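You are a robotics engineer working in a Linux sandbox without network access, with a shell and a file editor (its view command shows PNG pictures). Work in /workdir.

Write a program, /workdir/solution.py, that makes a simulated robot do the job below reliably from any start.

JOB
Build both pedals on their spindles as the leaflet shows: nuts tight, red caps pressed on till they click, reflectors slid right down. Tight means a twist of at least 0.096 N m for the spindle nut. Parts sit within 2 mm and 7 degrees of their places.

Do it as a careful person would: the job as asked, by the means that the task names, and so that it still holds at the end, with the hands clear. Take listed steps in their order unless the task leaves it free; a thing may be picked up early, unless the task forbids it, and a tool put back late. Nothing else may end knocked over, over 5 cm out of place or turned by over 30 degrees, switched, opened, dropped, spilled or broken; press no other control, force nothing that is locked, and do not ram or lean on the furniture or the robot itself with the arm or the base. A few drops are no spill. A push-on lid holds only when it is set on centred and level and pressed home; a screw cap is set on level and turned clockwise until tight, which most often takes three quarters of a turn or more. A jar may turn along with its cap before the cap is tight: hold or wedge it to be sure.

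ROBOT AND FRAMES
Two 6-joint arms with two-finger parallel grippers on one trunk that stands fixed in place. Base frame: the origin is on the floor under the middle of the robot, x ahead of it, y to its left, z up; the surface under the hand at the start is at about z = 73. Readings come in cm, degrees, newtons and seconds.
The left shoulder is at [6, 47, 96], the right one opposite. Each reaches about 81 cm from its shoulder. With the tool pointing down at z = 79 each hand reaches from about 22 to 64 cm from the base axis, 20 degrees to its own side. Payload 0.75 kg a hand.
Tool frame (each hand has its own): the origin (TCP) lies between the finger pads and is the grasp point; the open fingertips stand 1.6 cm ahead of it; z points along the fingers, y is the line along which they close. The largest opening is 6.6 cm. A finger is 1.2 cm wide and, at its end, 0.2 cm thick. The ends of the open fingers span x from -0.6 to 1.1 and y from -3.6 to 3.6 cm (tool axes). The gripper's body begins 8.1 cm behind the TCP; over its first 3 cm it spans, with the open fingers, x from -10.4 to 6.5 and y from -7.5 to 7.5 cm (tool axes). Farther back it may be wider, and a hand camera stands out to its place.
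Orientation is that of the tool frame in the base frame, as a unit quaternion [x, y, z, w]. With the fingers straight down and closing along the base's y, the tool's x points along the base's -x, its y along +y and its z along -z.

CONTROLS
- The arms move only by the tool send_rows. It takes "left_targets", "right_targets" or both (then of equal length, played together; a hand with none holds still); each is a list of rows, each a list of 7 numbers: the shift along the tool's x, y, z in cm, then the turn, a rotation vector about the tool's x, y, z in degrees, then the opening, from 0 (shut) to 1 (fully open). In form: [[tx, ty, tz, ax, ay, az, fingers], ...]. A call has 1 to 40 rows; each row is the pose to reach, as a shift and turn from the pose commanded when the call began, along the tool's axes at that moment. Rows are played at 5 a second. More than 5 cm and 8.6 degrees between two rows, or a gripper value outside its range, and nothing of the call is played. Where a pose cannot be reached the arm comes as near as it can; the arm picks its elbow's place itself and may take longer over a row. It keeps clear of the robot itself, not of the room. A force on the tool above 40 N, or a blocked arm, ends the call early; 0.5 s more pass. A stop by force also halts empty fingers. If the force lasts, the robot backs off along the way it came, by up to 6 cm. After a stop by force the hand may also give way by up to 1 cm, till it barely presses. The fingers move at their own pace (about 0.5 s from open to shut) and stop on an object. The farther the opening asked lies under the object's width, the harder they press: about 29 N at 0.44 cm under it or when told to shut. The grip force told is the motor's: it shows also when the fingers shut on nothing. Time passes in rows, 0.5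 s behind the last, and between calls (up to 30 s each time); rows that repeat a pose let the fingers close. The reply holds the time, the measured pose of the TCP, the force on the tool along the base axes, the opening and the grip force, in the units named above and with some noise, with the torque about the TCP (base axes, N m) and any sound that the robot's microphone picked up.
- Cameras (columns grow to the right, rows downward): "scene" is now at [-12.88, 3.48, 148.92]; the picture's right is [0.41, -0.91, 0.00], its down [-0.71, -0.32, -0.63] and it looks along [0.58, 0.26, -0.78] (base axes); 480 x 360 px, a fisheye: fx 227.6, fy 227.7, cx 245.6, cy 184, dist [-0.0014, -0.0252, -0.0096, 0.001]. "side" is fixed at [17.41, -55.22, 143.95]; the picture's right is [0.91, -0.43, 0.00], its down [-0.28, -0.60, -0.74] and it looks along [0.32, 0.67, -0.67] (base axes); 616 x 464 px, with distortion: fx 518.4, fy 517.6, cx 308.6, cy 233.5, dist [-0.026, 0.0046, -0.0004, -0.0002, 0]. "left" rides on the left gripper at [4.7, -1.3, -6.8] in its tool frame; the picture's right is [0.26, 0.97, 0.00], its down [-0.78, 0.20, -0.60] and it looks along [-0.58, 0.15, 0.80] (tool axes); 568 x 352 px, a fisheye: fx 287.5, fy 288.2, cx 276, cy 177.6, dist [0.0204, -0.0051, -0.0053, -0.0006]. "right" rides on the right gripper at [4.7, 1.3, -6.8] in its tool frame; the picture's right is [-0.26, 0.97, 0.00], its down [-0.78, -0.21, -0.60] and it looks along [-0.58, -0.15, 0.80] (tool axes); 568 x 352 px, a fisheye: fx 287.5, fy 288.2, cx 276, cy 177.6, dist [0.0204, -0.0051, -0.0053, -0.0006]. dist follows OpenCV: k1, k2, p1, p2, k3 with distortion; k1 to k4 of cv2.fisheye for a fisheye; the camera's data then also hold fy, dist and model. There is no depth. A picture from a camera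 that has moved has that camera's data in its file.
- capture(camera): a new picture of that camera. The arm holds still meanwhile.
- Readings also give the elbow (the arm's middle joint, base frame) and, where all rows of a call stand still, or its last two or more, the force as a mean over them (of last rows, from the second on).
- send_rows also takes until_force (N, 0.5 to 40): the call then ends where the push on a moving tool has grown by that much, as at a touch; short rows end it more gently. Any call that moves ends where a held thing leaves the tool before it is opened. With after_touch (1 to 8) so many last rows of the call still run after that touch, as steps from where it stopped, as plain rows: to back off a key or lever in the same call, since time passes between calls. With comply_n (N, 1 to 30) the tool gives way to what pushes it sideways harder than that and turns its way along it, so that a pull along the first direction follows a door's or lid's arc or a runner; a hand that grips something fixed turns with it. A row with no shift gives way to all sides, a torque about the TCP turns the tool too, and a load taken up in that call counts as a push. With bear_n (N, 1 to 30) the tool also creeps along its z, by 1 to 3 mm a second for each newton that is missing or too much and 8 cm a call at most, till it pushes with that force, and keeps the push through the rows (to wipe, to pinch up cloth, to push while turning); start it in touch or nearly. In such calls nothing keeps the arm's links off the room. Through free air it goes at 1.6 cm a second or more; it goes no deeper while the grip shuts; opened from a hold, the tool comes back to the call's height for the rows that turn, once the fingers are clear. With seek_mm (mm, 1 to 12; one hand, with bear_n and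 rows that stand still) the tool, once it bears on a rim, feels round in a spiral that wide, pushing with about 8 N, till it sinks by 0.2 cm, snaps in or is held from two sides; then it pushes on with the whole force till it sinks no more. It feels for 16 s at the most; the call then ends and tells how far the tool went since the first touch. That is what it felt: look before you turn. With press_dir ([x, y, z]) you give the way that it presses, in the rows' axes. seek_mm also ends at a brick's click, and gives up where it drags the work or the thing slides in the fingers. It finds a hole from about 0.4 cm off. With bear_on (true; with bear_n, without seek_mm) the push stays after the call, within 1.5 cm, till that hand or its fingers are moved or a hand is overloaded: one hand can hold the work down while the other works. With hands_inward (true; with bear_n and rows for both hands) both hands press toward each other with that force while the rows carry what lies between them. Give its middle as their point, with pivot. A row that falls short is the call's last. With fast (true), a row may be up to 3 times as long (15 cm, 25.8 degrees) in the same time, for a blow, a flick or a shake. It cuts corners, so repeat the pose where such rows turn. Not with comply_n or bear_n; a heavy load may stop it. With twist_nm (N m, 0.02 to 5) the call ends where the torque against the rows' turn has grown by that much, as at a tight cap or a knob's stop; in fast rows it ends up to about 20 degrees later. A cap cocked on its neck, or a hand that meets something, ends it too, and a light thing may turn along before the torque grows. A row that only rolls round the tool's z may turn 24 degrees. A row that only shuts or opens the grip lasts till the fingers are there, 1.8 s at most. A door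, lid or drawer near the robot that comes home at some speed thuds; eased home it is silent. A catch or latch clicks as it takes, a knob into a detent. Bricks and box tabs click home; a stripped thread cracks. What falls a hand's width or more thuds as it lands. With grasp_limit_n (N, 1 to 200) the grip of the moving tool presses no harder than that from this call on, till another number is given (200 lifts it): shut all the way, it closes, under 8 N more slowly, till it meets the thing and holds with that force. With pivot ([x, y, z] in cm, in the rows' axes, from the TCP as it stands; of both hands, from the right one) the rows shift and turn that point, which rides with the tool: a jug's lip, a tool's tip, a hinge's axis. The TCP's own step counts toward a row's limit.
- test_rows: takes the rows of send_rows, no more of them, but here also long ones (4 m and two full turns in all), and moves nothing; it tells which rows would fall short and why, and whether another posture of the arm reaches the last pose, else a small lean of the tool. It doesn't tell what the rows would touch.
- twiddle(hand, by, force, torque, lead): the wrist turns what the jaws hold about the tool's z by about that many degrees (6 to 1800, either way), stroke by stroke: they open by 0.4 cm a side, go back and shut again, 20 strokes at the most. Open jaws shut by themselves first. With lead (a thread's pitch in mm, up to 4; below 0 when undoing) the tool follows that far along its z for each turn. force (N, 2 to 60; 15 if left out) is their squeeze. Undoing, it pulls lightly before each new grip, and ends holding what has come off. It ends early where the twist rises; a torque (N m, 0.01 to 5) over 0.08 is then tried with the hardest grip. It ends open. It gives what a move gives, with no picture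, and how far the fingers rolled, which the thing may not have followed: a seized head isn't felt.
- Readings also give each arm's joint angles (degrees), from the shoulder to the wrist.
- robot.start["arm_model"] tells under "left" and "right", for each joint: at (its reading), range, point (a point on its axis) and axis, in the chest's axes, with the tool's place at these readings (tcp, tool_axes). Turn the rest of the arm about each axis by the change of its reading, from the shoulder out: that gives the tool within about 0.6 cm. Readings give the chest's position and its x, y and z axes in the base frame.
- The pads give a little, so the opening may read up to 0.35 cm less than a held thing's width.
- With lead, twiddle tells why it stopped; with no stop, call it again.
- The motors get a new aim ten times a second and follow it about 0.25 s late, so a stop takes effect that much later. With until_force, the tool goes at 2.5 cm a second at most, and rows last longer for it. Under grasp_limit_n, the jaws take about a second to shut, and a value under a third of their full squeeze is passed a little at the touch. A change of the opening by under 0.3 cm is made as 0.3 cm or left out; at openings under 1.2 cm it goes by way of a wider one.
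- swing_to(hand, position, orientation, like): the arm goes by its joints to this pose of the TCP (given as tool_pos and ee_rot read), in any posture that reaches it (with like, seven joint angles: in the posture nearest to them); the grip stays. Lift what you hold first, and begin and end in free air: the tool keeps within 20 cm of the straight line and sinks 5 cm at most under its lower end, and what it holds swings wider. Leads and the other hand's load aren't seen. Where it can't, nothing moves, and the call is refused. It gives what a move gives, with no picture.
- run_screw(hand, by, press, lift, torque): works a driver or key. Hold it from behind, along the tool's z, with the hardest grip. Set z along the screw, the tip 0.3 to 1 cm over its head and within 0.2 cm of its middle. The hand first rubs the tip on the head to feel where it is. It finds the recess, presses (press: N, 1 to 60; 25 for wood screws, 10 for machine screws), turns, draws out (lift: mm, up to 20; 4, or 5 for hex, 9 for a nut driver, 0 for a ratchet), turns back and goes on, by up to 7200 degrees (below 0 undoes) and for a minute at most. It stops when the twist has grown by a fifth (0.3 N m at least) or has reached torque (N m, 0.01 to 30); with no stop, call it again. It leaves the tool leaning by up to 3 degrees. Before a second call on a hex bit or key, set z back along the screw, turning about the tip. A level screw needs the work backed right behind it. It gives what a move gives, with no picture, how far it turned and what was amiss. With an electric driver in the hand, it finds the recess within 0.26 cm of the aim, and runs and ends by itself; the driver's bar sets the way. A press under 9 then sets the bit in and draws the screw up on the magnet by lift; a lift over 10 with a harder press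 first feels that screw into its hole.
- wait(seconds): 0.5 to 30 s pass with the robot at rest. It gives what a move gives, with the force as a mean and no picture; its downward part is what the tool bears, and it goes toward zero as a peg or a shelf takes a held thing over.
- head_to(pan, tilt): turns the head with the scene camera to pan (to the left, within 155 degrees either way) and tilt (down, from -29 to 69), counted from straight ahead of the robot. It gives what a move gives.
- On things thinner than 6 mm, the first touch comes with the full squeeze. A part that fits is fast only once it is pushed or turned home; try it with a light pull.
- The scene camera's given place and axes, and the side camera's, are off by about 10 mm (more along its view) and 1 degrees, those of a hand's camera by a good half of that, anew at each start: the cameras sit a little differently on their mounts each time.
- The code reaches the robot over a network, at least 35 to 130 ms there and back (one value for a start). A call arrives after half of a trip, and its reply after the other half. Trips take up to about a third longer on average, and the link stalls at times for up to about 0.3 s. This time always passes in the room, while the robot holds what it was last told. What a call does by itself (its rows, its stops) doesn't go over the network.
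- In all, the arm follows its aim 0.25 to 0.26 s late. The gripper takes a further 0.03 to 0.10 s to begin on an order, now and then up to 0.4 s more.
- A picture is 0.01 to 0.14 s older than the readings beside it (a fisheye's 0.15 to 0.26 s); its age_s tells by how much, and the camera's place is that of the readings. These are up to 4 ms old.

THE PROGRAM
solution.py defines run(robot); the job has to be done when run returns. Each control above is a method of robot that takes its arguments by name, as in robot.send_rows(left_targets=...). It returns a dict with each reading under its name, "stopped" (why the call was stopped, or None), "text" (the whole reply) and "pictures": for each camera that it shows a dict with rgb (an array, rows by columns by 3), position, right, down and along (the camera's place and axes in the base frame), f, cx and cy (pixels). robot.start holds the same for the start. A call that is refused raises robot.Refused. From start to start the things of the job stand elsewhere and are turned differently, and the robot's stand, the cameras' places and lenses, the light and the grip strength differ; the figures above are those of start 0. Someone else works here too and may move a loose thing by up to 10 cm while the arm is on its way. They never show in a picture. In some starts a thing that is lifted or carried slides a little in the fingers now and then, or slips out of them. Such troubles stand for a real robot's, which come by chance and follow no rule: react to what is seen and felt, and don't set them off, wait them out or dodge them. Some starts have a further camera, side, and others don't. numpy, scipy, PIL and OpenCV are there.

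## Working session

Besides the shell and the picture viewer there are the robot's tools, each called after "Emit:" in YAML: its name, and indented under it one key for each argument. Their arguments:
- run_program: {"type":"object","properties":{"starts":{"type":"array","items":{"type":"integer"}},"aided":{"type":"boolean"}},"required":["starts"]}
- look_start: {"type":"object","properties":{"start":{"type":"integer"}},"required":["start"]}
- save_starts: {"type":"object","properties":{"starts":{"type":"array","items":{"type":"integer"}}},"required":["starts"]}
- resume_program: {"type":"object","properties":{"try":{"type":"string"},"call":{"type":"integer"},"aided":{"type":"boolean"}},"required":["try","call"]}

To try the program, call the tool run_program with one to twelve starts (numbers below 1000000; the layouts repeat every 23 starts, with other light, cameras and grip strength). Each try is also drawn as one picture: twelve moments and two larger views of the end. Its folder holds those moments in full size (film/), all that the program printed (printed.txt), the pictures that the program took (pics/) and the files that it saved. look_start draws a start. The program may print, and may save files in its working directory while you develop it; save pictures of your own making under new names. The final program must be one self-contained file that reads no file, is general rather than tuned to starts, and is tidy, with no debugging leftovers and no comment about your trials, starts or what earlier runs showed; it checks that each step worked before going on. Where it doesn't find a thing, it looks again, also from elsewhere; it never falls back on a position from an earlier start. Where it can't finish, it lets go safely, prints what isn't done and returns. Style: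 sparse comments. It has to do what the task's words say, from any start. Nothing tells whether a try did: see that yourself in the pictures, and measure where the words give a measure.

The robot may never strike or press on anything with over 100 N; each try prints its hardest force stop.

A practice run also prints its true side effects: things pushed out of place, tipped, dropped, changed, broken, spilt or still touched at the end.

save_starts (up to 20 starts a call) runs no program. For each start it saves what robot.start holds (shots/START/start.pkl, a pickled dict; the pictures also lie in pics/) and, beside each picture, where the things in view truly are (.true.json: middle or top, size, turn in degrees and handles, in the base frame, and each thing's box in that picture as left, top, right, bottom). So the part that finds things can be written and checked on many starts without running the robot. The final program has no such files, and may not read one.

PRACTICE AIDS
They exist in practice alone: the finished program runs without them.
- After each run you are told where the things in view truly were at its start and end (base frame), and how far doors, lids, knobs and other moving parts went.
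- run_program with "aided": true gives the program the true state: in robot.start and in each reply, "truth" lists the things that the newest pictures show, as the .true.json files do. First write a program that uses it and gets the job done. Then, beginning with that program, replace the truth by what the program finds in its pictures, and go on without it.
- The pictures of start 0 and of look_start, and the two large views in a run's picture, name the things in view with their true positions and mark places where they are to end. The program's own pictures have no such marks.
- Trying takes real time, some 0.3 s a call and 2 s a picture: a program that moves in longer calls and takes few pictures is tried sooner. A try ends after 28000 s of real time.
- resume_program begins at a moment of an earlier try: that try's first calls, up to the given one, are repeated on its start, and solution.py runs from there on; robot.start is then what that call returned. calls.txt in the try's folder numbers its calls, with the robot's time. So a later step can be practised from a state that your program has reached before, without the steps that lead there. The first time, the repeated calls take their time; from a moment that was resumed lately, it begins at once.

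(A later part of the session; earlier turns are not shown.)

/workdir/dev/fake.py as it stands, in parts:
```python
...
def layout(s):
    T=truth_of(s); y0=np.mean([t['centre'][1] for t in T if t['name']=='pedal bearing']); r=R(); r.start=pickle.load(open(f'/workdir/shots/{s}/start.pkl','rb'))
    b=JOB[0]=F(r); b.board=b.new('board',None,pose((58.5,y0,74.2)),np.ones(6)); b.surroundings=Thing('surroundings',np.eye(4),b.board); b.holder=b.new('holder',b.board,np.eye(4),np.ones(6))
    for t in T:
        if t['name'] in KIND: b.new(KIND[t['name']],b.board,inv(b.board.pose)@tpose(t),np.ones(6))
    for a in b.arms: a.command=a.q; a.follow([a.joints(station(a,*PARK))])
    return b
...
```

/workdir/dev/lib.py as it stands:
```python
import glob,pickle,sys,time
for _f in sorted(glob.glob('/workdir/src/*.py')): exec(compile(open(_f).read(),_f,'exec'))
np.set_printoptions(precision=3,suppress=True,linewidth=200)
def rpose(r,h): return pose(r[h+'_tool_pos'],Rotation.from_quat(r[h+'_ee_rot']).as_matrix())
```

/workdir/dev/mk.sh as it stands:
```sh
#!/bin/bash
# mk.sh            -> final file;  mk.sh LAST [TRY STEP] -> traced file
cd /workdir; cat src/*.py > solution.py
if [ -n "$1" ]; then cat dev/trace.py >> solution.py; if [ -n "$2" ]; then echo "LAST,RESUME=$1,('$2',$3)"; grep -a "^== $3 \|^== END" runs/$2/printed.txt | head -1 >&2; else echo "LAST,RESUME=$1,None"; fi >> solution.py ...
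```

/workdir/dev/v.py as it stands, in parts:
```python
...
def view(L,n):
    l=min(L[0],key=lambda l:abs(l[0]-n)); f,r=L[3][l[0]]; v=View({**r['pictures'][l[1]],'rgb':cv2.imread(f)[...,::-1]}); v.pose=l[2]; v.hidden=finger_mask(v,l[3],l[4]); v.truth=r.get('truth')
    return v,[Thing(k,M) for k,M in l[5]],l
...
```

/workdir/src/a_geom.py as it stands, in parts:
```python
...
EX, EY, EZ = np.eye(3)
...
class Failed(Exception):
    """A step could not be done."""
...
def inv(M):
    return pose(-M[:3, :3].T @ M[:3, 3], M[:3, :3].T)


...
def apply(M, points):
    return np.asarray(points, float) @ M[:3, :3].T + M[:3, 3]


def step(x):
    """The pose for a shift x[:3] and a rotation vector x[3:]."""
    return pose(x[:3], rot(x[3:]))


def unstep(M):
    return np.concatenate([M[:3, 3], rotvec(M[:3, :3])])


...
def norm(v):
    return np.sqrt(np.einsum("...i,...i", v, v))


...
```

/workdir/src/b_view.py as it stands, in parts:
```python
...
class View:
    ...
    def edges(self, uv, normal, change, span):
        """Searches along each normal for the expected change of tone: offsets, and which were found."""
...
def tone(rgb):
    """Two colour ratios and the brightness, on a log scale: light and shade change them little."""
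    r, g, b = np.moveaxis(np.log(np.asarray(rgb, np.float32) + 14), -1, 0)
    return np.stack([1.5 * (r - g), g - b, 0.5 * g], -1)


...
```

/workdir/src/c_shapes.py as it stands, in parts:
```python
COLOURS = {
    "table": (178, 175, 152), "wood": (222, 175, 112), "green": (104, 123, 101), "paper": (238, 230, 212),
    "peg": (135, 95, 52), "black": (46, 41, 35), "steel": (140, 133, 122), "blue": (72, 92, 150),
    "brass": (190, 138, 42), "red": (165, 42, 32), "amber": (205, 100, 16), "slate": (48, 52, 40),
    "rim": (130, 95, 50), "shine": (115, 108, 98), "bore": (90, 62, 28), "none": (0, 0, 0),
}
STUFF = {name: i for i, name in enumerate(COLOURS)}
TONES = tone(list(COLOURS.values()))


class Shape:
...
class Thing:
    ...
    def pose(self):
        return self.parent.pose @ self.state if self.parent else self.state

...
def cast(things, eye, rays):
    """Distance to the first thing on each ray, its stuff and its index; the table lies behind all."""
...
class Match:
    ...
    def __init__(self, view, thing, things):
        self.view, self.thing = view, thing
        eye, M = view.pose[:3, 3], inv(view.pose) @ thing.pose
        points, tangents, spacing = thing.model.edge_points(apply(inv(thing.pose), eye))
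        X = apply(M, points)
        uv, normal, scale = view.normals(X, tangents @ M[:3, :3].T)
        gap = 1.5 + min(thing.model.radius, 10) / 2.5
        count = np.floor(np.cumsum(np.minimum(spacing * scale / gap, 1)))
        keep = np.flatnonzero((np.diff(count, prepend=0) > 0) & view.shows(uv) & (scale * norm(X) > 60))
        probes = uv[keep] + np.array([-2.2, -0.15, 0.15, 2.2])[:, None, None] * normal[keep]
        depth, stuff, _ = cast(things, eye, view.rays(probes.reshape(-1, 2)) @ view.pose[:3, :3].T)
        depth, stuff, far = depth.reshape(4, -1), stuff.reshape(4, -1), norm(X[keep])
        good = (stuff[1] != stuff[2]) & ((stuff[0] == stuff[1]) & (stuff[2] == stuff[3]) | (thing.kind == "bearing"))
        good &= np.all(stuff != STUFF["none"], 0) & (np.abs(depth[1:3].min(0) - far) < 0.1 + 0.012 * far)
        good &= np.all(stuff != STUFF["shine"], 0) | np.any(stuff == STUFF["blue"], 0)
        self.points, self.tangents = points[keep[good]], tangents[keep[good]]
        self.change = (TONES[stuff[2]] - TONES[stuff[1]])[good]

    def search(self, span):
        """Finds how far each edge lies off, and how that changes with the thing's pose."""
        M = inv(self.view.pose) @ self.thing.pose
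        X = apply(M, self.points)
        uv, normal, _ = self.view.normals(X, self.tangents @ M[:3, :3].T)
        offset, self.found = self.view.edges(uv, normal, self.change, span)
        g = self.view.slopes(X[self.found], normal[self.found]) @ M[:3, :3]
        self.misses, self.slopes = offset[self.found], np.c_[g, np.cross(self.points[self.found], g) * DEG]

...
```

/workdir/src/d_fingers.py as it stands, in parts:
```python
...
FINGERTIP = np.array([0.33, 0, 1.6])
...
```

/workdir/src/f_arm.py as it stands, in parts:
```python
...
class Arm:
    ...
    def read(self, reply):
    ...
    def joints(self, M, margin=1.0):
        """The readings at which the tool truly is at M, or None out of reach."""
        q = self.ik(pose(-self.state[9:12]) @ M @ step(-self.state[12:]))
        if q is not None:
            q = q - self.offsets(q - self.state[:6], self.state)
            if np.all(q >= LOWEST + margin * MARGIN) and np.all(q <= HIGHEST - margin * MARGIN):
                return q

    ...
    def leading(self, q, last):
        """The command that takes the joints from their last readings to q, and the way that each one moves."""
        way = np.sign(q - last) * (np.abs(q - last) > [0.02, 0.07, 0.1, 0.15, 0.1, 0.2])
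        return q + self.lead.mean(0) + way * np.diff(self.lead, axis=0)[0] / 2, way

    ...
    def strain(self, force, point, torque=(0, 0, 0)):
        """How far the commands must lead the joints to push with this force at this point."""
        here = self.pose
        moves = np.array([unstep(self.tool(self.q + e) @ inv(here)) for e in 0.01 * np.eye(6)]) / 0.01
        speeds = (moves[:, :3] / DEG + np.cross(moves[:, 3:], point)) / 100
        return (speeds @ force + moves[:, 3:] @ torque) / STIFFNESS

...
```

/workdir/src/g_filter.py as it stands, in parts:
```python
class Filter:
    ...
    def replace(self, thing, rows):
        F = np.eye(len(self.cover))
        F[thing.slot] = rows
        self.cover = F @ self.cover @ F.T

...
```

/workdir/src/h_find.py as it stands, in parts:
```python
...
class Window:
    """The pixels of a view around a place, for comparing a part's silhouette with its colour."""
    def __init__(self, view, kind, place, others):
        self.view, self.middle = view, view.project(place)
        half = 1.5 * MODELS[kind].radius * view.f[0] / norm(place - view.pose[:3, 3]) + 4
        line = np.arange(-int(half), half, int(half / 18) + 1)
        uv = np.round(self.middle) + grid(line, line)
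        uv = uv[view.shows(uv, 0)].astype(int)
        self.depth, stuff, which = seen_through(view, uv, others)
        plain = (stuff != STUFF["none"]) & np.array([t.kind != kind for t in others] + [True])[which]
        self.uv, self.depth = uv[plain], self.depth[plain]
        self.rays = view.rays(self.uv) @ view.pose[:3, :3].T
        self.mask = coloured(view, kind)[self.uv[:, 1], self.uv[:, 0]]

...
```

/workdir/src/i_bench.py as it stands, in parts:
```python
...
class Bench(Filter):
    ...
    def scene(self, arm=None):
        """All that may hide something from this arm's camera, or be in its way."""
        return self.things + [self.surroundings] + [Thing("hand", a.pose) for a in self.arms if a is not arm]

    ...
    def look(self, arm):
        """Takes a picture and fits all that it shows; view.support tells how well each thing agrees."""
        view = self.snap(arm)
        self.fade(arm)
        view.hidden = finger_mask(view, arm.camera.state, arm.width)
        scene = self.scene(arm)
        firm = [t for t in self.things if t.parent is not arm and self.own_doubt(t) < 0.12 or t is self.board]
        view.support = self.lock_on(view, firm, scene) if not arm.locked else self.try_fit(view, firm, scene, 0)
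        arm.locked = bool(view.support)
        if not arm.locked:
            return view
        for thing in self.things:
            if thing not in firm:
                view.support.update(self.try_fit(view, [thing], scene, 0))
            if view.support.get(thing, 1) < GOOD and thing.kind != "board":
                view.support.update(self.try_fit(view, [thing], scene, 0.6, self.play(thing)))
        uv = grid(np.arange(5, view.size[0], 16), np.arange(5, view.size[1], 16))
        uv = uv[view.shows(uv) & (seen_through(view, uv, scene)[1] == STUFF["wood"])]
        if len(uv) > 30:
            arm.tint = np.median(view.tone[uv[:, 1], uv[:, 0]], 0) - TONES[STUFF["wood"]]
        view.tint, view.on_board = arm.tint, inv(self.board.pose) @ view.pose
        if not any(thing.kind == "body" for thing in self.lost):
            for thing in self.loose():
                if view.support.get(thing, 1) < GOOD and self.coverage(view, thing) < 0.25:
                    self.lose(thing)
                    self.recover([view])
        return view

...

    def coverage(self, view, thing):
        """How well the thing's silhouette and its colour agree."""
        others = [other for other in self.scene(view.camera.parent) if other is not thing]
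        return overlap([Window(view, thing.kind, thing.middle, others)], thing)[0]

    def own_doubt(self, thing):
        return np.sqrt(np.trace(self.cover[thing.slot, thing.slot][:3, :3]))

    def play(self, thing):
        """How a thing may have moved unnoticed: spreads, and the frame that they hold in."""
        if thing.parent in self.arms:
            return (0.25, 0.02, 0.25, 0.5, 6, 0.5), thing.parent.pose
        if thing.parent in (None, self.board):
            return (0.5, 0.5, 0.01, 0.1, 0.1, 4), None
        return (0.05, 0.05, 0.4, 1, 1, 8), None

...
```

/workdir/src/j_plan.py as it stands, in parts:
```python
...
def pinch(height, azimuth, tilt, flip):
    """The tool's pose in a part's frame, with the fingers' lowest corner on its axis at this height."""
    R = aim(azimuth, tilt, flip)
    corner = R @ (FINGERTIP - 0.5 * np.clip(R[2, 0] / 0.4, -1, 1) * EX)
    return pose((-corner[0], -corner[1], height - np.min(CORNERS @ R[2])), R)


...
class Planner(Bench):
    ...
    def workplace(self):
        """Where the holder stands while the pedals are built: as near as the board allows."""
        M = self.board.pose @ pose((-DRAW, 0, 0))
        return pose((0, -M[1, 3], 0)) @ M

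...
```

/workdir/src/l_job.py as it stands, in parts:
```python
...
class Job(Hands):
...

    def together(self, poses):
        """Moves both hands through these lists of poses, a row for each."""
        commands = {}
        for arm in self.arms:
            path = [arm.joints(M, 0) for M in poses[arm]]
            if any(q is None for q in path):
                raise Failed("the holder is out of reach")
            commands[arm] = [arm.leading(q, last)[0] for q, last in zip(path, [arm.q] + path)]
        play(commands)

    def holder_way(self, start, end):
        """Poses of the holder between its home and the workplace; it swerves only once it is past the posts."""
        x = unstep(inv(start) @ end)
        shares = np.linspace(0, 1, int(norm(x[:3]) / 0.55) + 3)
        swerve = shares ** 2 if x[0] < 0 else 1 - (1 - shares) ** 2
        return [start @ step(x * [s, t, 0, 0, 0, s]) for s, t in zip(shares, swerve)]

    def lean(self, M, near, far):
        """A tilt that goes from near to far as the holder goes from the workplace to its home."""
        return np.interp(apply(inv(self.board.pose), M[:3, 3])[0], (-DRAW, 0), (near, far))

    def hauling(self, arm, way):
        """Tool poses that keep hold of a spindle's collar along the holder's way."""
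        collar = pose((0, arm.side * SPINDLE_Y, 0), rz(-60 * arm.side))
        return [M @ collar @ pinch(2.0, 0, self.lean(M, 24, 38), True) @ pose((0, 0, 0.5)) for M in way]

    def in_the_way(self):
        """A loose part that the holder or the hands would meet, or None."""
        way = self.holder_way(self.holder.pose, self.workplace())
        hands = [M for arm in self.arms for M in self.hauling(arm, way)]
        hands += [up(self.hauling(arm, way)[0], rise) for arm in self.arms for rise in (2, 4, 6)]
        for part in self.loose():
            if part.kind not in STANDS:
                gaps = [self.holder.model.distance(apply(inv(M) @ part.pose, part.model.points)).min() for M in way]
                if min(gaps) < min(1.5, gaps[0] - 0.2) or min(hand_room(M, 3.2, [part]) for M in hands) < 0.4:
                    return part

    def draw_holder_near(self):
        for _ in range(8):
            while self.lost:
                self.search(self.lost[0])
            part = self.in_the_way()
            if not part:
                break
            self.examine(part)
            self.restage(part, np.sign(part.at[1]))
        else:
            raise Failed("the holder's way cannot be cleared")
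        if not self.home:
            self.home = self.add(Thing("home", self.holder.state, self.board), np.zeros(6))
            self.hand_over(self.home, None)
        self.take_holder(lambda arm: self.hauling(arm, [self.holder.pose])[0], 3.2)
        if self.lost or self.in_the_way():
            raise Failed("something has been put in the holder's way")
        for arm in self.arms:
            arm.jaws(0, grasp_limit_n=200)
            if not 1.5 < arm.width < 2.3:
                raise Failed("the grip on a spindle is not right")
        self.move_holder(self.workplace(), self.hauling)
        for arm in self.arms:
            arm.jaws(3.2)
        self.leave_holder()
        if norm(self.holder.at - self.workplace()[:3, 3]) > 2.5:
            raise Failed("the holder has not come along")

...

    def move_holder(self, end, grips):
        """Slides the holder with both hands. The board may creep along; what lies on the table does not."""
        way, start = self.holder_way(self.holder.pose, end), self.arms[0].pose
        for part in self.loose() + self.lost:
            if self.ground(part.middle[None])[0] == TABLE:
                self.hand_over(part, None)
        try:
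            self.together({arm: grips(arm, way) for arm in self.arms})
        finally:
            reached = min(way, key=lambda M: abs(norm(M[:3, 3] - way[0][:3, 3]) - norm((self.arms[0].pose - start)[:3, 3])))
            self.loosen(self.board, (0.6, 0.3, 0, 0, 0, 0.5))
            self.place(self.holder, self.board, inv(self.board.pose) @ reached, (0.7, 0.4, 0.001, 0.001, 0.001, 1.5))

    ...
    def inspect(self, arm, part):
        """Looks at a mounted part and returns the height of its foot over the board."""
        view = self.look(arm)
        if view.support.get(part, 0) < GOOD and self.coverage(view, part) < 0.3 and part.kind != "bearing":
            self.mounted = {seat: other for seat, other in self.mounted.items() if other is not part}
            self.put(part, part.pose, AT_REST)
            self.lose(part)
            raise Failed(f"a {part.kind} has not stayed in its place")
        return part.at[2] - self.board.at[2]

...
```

View /tmp/a.png

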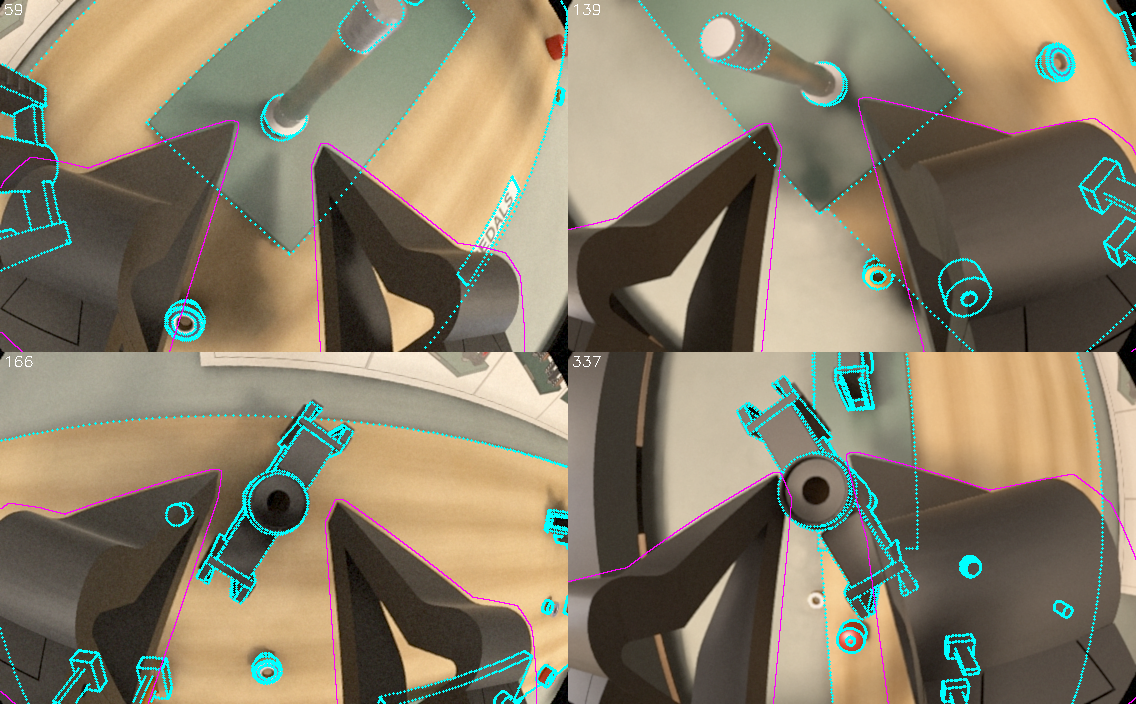

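```bash
cd /workdir; cat > dev/ed.py <<'EOF'
import glob
def F(k): return glob.glob(f'/workdir/src/{k}_*.py')[0] if len(k)==1 else '/workdir/'+k
def sub(k,a,b,n=1):
    s=open(F(k)).read(); assert a in s,(k,a); open(F(k),'w').write(s.replace(a,b,n))
def cut(k,a,b,new):
    s=open(F(k)).read(); i=s.index(a); j=s.index(b,i); open(F(k),'w').write(s[:i]+new+s[j:])
EOF
cd dev; python - <<'EOF'
from ed import *
sub('c','TONES = tone(list(COLOURS.values()))\n','TONES = tone(list(COLOURS.values()))\nGLARING = tone(list({**COLOURS, "brass": (252, 248, 225)}.values()))\n')
sub('c','''        self.change = (TONES[stuff[2]] - TONES[stuff[1]])[good]
''','''        self.changes = [(tones[stuff[2]] - tones[stuff[1]])[good] for tones in [TONES] + [GLARING] * (thing.kind == "nut")]
''')
sub('c','''        offset, self.found = self.view.edges(uv, normal, self.change, span)
''','''        offset, self.found = max((self.view.edges(uv, normal, change, span) for change in self.changes),
                                 key=lambda edges: edges[1].sum())
''')
sub('i','self.coverage(view, thing) < 0.25','self.vanished(view, thing)')
cut('i','    def coverage(','    def own_doubt(','''    def vanished(self, view, thing):
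        """Whether the thing's place looks just like what lies around it."""
        others = [other for other in self.scene(view.camera.parent) if other is not thing]
        window = Window(view, thing.kind, thing.middle, others)
        shown = cast([thing], view.pose[:3, 3], window.rays)[0] < np.minimum(window.depth + 0.3, 200)
        if shown.sum() < 30 or norm((window.middle - view.c) / view.f) > 0.85:
            return False
        tones, plain = view.tone[window.uv[:, 1], window.uv[:, 0]], 0
        for stuff in np.intersect1d(window.stuff[shown], window.stuff[~shown]):
            around = np.median(tones[~shown & (window.stuff == stuff)], 0)
            plain += np.sum(norm(tones[shown & (window.stuff == stuff)] - around) < 0.15)
        return plain > shown.sum() * (0.88 if thing.kind in ("nut", "bearing") else 0.5)

''')
sub('h','self.uv, self.depth = uv[plain], self.depth[plain]','self.uv, self.depth, self.stuff = uv[plain], self.depth[plain], stuff[plain]')
sub('l','self.coverage(view, part) < 0.3 and part.kind != "bearing"','self.vanished(view, part)')
cut('l','    def together(','    def holder_way(','''    def together(self, poses, lift):
        """Moves both hands through these lists of poses, a row for each, and lets each bear this weight."""
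        commands = {}
        for arm in self.arms:
            path, load = [arm.joints(M, 0) for M in poses[arm]], arm.strain(lift * EZ, apply(arm.pose, FINGERTIP))
            if any(q is None for q in path):
                raise Failed("the holder is out of reach")
            commands[arm] = [arm.leading(q, last)[0] + load for q, last in zip(path, [arm.q] + path)]
        play(commands)

''')
cut('l','    def holder_way(','    def lean(','''    def holder_way(self, end):
        x = unstep(inv(self.holder.pose) @ end) * [1, 1, 0, 0, 0, 1]
        return [self.holder.pose @ step(x * share) for share in np.linspace(0, 1, int(norm(x[:3]) / 0.55) + 3)]

''')
sub('l','self.holder_way(self.holder.pose, self.workplace())','self.holder_way(self.workplace())')
sub('l','self.holder_way(self.holder.pose, end)','self.holder_way(end)')
sub('l','pinch(2.0, 0, self.lean(M, 24, 38), True) @ pose((0, 0, 0.5))','pose((0.8, 0, 0)) @ pinch(1.7, 0, self.lean(M, 24, 38), True)')
sub('l','self.move_holder(self.workplace(), self.hauling)','self.move_holder(self.workplace(), self.hauling, 5)')
sub('l','def move_holder(self, end, grips):','def move_holder(self, end, grips, lift=0):')
sub('l','for arm in self.arms})','for arm in self.arms}, lift)')
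EOF
OMP_NUM_THREADS=1 python fake.py 1 2 | cut -c1-300; ./mk.sh 7
```

```text
1 17s [446, 146] nuL10f/0>(37,24,t0) boL40f/1:0 boR40f/0:0 beL20f/0:0 beR10f/0:0 nuL10f/0:0 nuR10f/0:0 caL10f/0:0 caR10f/0:0 reL20f/0:0 reL10f/0:0 reR15f/0:1 reR5f/0:0
2 14s [443, 149] nuR5f/0>(44,-24,t0) boL30f/0:0 boR40f/1:0 beL10f/0:0 beR15f/0:0 nuL10f/0:0 nuR10f/0:0 caL10f/0:0 caR13/0:0 reL15f/0:1 reL5f/0:0 reR15f/0:1 reR10f/0:0
```

Emit:
run_program:
  starts: [9,13]
  aided: true

```text
start 9: the program ran to its end; ended at 615 s after 435 calls; force stops 0; side effects: none; picture: runs/043_start9/film.png
truly, at the start (base frame, cm): pedal body middle [66.8, 21.1, 77.7], turned 147.0 degrees; pedal bearing middle [55.5, 21.0, 75.3], turned -90.0 degrees; amber reflector middle [54.5, 29.0, 77.0], turned -90.0 degrees; amber reflector middle [54.5, 34.5, 77.0], turned -90.0 degrees; pedal body middle [64.3, -12.4, 77.7], turned -108.0 degrees; pedal bearing middle [55.5, -12.0, 75.3], turned -90.0 degrees; amber reflector middle [54.5, -20.0, 77.0], turned -90.0 degrees; amber reflector middle [54.5, -25.5, 77.0], turned -90.0 degrees; spindle nut middle [43.1, 20.3, 74.6], turned -76.0 degrees; dust cap middle [49.8, 29.4, 75.3], turned 134.0 degrees; spindle nut middle [39.5, -15.5, 73.4], turned 114.0 degrees; dust cap middle [43.7, -18.3, 75.3], turned -90.0 degrees; blue nipple driver middle [36.2, 54.0, 79.6], turned -90.0 degrees; pedal parts board middle [56.5, 4.5, 74.7], turned -90.0 degrees; pedal holder middle [58.5, 4.5, 79.6], turned -90.0 degrees; rim plug middle [25.3, 52.6, 75.2], turned -90.0 degrees
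truly, at the end (base frame, cm): pedal body middle [44.7, 6.1, 80.3], turned 89.0 degrees; pedal bearing middle [44.7, 6.1, 83.7], turned -96.0 degrees; amber reflector middle [53.6, 28.6, 77.0], turned -90.0 degrees; amber reflector middle [53.6, 34.1, 77.0], turned -90.0 degrees; pedal body middle [44.6, -6.3, 80.3], turned -90.0 degrees; pedal bearing middle [44.6, -6.3, 83.7], turned -80.0 degrees; amber reflector middle [53.6, -20.4, 77.0], turned -90.0 degrees; amber reflector middle [53.6, -25.9, 77.0], turned -90.0 degrees; spindle nut middle [42.2, 19.9, 74.6], turned -76.0 degrees; dust cap middle [48.9, 29.0, 75.3], turned 134.0 degrees; spindle nut middle [39.1, -15.5, 73.4], turned 113.0 degrees; dust cap middle [42.8, -18.7, 75.3], turned -90.0 degrees; pedal holder middle [44.7, -0.1, 79.6], turned -91.0 degrees; pedal parts board middle [55.5, 4.1, 74.7], turned -90.0 degrees; blue nipple driver middle [36.2, 54.0, 79.6], turned -90.0 degrees; driver holder middle [36.0, 54.0, 75.3], turned -90.0 degrees
  -0. ] T0 z9.2 Y-96] LOW:nut0.38
== 6 the right bearing call 354 cpu 16
354 pick ('bea[ 10.11 -12.17   0.8 ] t[0. 0.] y91', 'right', 'tilt 15 az -160 flip 1 open 3.7')
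360   look r b1.00 h0.53 0.88 bea[ 10.11 -12.17   0.8 ] t[0. 0.] y91 [err[-0. -0. -0.] T0 z0.8 Y-90]
363   look r b1.00 h0.44 0.83 bea[ 10.11 -12.18   0.8 ] t[0. 0.] y91 [err[ 0.  -0.1 -0. ] T0 z0.8 Y-90]
366   look r b- h0.54 0.83 bea[ 10.11 -12.18   0.8 ] t[0. 0.] y91 [err[ 0.  -0.1 -0. ] T0 z0.8 Y-90]
368   attach 1.76
371   look r b0.64 h0.46 0.57 bea[ 10.22 -12.11   3.35] t[0. 0.] y91 [err[ 0.  -0.1  0.1] T0 z3.3 Y-89] in[ 0.06 -0.    1.51]
376   look r b0.85 h0.90 0.68 bea[-0.11 -6.16 11.68] t[ 0. -0.] y100 [err[-0.  -0.1 -0. ] T0 z11.7 Y-80] in[ 0.05 -0.01  1.54]
386   look r b0.87 h0.89 0.68 bea[-0.01 -6.12 11.41] t[ 0. -0.] y100 [err[-0.  -0.  -0.1] T1 z11.4 Y-80] in[ 0.04 -0.01  1.56]
391   look r b0.89 h0.94 0.65 bea[-0.02 -6.15 11.1 ] t[ 1. -0.] y99 [err[-0.  -0.  -0.1] T1 z11.1 Y-80] in[ 0.03 -0.01  1.58] LOW:reflector0.42
395   sink -0.02 off[0 0] at[-0.03 -0.06] F[-6.8 -8.3  2.1]
399   look r b0.82 h0.92 0.87 bea[-0.04 -6.21 10.51] t[-0. -0.] y100 [err[-0.  -0.  -0.1] T0 z10.6 Y-80]
399 approach bea[-0.04 -6.21 10.51] t[-0. -0.] y100
403   look r b0.94 h0.96 0.89 bea[-0.01 -6.22 10.66] t[-1. -0.] y100 [err[-0.  -0.   0.1] T0 z10.6 Y-80]
406   look r b0.92 h0.84 0.55 bea[-0.01 -6.22 10.66] t[-1. -0.] y100 [err[-0.  -0.   0.1] T0 z10.6 Y-80]
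415     push [ 0.01 -0.04] z 11.39 [-4.5 -3.8  1.4]
416     push [-0.01 -0.06] z 11.25 [-1.5 -2.3  2.3]
417     push [0.03 0.01] z 11.24 [-7.1 -8.8  0.8]
418     push [0.02 0.02] z 11.17 [11.8 12.2  1.9]
419     push [-0.03 -0.05] z 11.13 [-4.9 -5.6  7. ]
420     push [-0.03 -0.05] z 11.11 [-8.5 -9.4  6.4]
421     push [ 0.01 -0.04] z 11.04 [-9.9 -9.5  9.9]
422     push [ 0.01 -0.04] z 11.04 [ -8.5 -10.5   9.1]
423     push [ 0.01 -0.05] z 10.95 [ 2.2  2.3 18.6]
424     push [ 0.01 -0.05] z 10.84 [ 6.7  6.1 20.4]
425     push [ 0.01 -0.05] z 10.80 [ 6.2  6.4 20.2]
426     push [ 0.   -0.04] z 10.80 [ 5.4  5.3 19.3]
427     push [-0.01 -0.02] z 10.64 [-3.  -4.1 17.5]
428     push [-0.02 -0.05] z 10.54 [ 4.9  6.3 20. ]
429     push [-0.02 -0.05] z 10.52 [-6.6 -6.4 17.3]
430     push [-0.03 -0.05] z 10.05 [-3.  -2.  18.1]
431     push [-0.02 -0.09] z 9.77 [ 3.9  4.4 23.2]
432     push [-0.02 -0.09] z 9.76 [ 5.   4.  27.6]
435   look r b0.95 h0.84 0.90 bea[ 0.02 -6.21  9.17] t[ 0. -0.] y-0 [err[ 0. -0. -0.] T0 z9.2 Y-80]
== END call 435 cpu 18

start 13: the program ran to its end; ended at 755 s after 542 calls; force stops 0; side effects: none; picture: runs/043_start13/film.png
truly, at the start (base frame, cm): pedal body middle [68.7, 17.7, 77.7], turned -122.0 degrees; pedal bearing middle [55.5, 21.0, 75.3], turned -90.0 degrees; amber reflector middle [54.5, 29.0, 77.0], turned -90.0 degrees; amber reflector middle [54.5, 34.5, 77.0], turned -90.0 degrees; pedal body middle [68.3, -15.1, 77.7], turned -52.0 degrees; pedal bearing middle [55.5, -12.0, 75.3], turned -90.0 degrees; amber reflector middle [54.5, -20.0, 77.0], turned -90.0 degrees; amber reflector middle [54.5, -25.5, 77.0], turned -90.0 degrees; spindle nut middle [37.1, 22.2, 73.4], turned -29.0 degrees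; dust cap middle [49.0, 26.4, 75.3], turned -30.0 degrees; spindle nut middle [44.4, -15.3, 74.6], turned 150.0 degrees; dust cap middle [37.6, -17.6, 74.1], turned 125.0 degrees; blue nipple driver middle [36.2, 54.0, 79.6], turned -90.0 degrees; driver holder middle [36.0, 54.0, 75.3], turned -90.0 degrees; rim plug middle [25.3, 52.6, 75.2], turned -90.0 degrees; pedal holder middle [58.5, 4.5, 79.6], turned -90.0 degrees
truly, at the end (base frame, cm): pedal body middle [44.6, 6.5, 80.3], turned 88.0 degrees; pedal bearing middle [44.6, 6.5, 83.7], turned -113.0 degrees; amber reflector middle [53.5, 28.7, 77.0], turned -90.0 degrees; amber reflector middle [53.5, 34.2, 77.0], turned -90.0 degrees; pedal body middle [44.3, -5.9, 80.3], turned -91.0 degrees; pedal bearing middle [44.3, -5.9, 83.7], turned -112.0 degrees; amber reflector middle [53.6, -20.3, 77.0], turned -90.0 degrees; amber reflector middle [53.6, -25.8, 77.0], turned -90.0 degrees; spindle nut middle [37.1, 22.2, 73.4], turned -29.0 degrees; dust cap middle [48.0, 26.1, 75.3], turned -30.0 degrees; spindle nut middle [43.5, -15.6, 74.6], turned 150.0 degrees; dust cap middle [37.6, -17.6, 74.1], turned 125.0 degrees; pedal holder middle [44.5, 0.3, 79.6], turned -91.0 degrees; pedal parts board middle [55.5, 4.2, 74.7], turned -90.0 degrees; blue nipple driver middle [36.2, 54.0, 79.6], turned -90.0 degrees; driver holder middle [36.0, 54.0, 75.3], turned -90.0 degrees
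1.7 -2.7 21.3]
466     push [-0.14  0.05] z 10.14 [ 1.2 -4.  22.9]
467     push [-0.11  0.04] z 9.85 [ 0.7 -1.8 26. ]
468     push [-0.11  0.05] z 9.83 [ 2.7 -5.2 31.1]
471   look l b0.81 h0.94 0.92 bea[0.   6.21 9.15] t[0. 0.] y-0 [err[ 0.   0.  -0.1] T0 z9.2 Y-113]
== 6 the right bearing call 471 cpu 22
471 pick ('bea[ 10.39 -12.36   0.81] t[0. 0.] y91', 'right', 'tilt 15 az -130 flip 1 open 3.7')
477   look r b0.87 h0.41 0.93 bea[ 10.4  -12.36   0.81] t[0. 0.] y91 [err[0.1 0.1 0. ] T0 z0.8 Y-90] LOW:holder0.41
480   look r b1.00 h0.37 1.00 bea[ 10.39 -12.36   0.81] t[0. 0.] y91 [err[0.1 0.1 0. ] T0 z0.8 Y-90] LOW:holder0.37
483   look r b- h0.37 1.00 bea[ 10.4  -12.36   0.8 ] t[-0.  0.] y91 [err[0.1 0.1 0. ] T0 z0.8 Y-90] LOW:holder0.37
485   attach 1.78
488   look r b0.96 h0.41 0.93 bea[ 10.5  -12.14   3.31] t[-0. -0.] y91 [err[ 0.1  0.1 -0.1] T0 z3.4 Y-90] in[ 0.13 -0.01  1.78] LOW:holder0.41
494   look r b0.93 h0.82 0.73 bea[-0.39 -6.27 11.87] t[1. 0.] y69 [err[ 0.  -0.1 -0.1] T1 z12.0 Y-111] in[ 0.12 -0.01  1.79]
498   look r b0.93 h0.81 0.76 bea[-0.24 -6.19 11.24] t[ 0. -1.] y69 [err[-0.   0.  -0.2] T0 z11.4 Y-112] in[ 0.12 -0.01  1.8 ]
504   look r b0.87 h0.82 0.78 bea[-0.06 -6.23 11.05] t[ 0. -0.] y70 [err[-0.1 -0.  -0.1] T0 z11.2 Y-111] in[ 0.12 -0.01  1.81]
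514   sink 0.07 off[0 0] at[0.04 0.04] F[1.7 1.2 3.8]
518   look r b0.81 h0.85 0.86 bea[-0.06 -6.16 10.57] t[-1.  0.] y70 [err[ 0.  0. -0.] T3 z10.6 Y-112]
518 approach bea[-0.06 -6.16 10.57] t[-1.  0.] y70
521   look r b0.90 h0.94 0.91 bea[-0.04 -6.15 10.67] t[-1.  0.] y70 [err[0.1 0.1 0.1] T3 z10.6 Y-112]
524   look r b0.91 h0.95 0.83 bea[-0.04 -6.15 10.67] t[-1.  0.] y70 [err[0.  0.1 0.1] T3 z10.6 Y-112]
527     push [ 0.02 -0.01] z 11.37 [-9.9 -9.5  2.2]
528     push [ 0.04 -0.03] z 11.34 [ 3.1  1.5 13. ]
529     push [ 0.06 -0.06] z 11.20 [ 3.5  2.6 15.1]
530     push [ 0.06 -0.06] z 11.20 [-1.6 -2.8 15.1]
531     push [ 0.06 -0.06] z 10.96 [ 8.9  8.6 19.1]
532     push [ 0.06 -0.06] z 10.95 [ 3.   1.4 18.8]
533     push [ 0.08 -0.04] z 10.86 [ 1.6  0.6 18.9]
534     push [ 0.09 -0.04] z 10.85 [-5.8 -8.8 18.2]
535     push [ 0.05 -0.09] z 10.43 [ 5.3  3.3 22.1]
536     push [ 0.07 -0.1 ] z 10.23 [ 2.9  0.1 25.5]
537     push [ 0.06 -0.08] z 10.02 [ 6.2  2.3 21.8]
538     push [ 0.07 -0.08] z 9.88 [ 8.1  6.9 28.1]
539     push [ 0.07 -0.08] z 9.89 [ 1.9 -1.4 26.5]
542   look r b0.94 h0.95 0.95 bea[-0.01 -6.19  9.19] t[0. 0.] y-0 [err[ 0.1  0.  -0. ] T1 z9.2 Y-112]
== END call 542 cpu 25
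```

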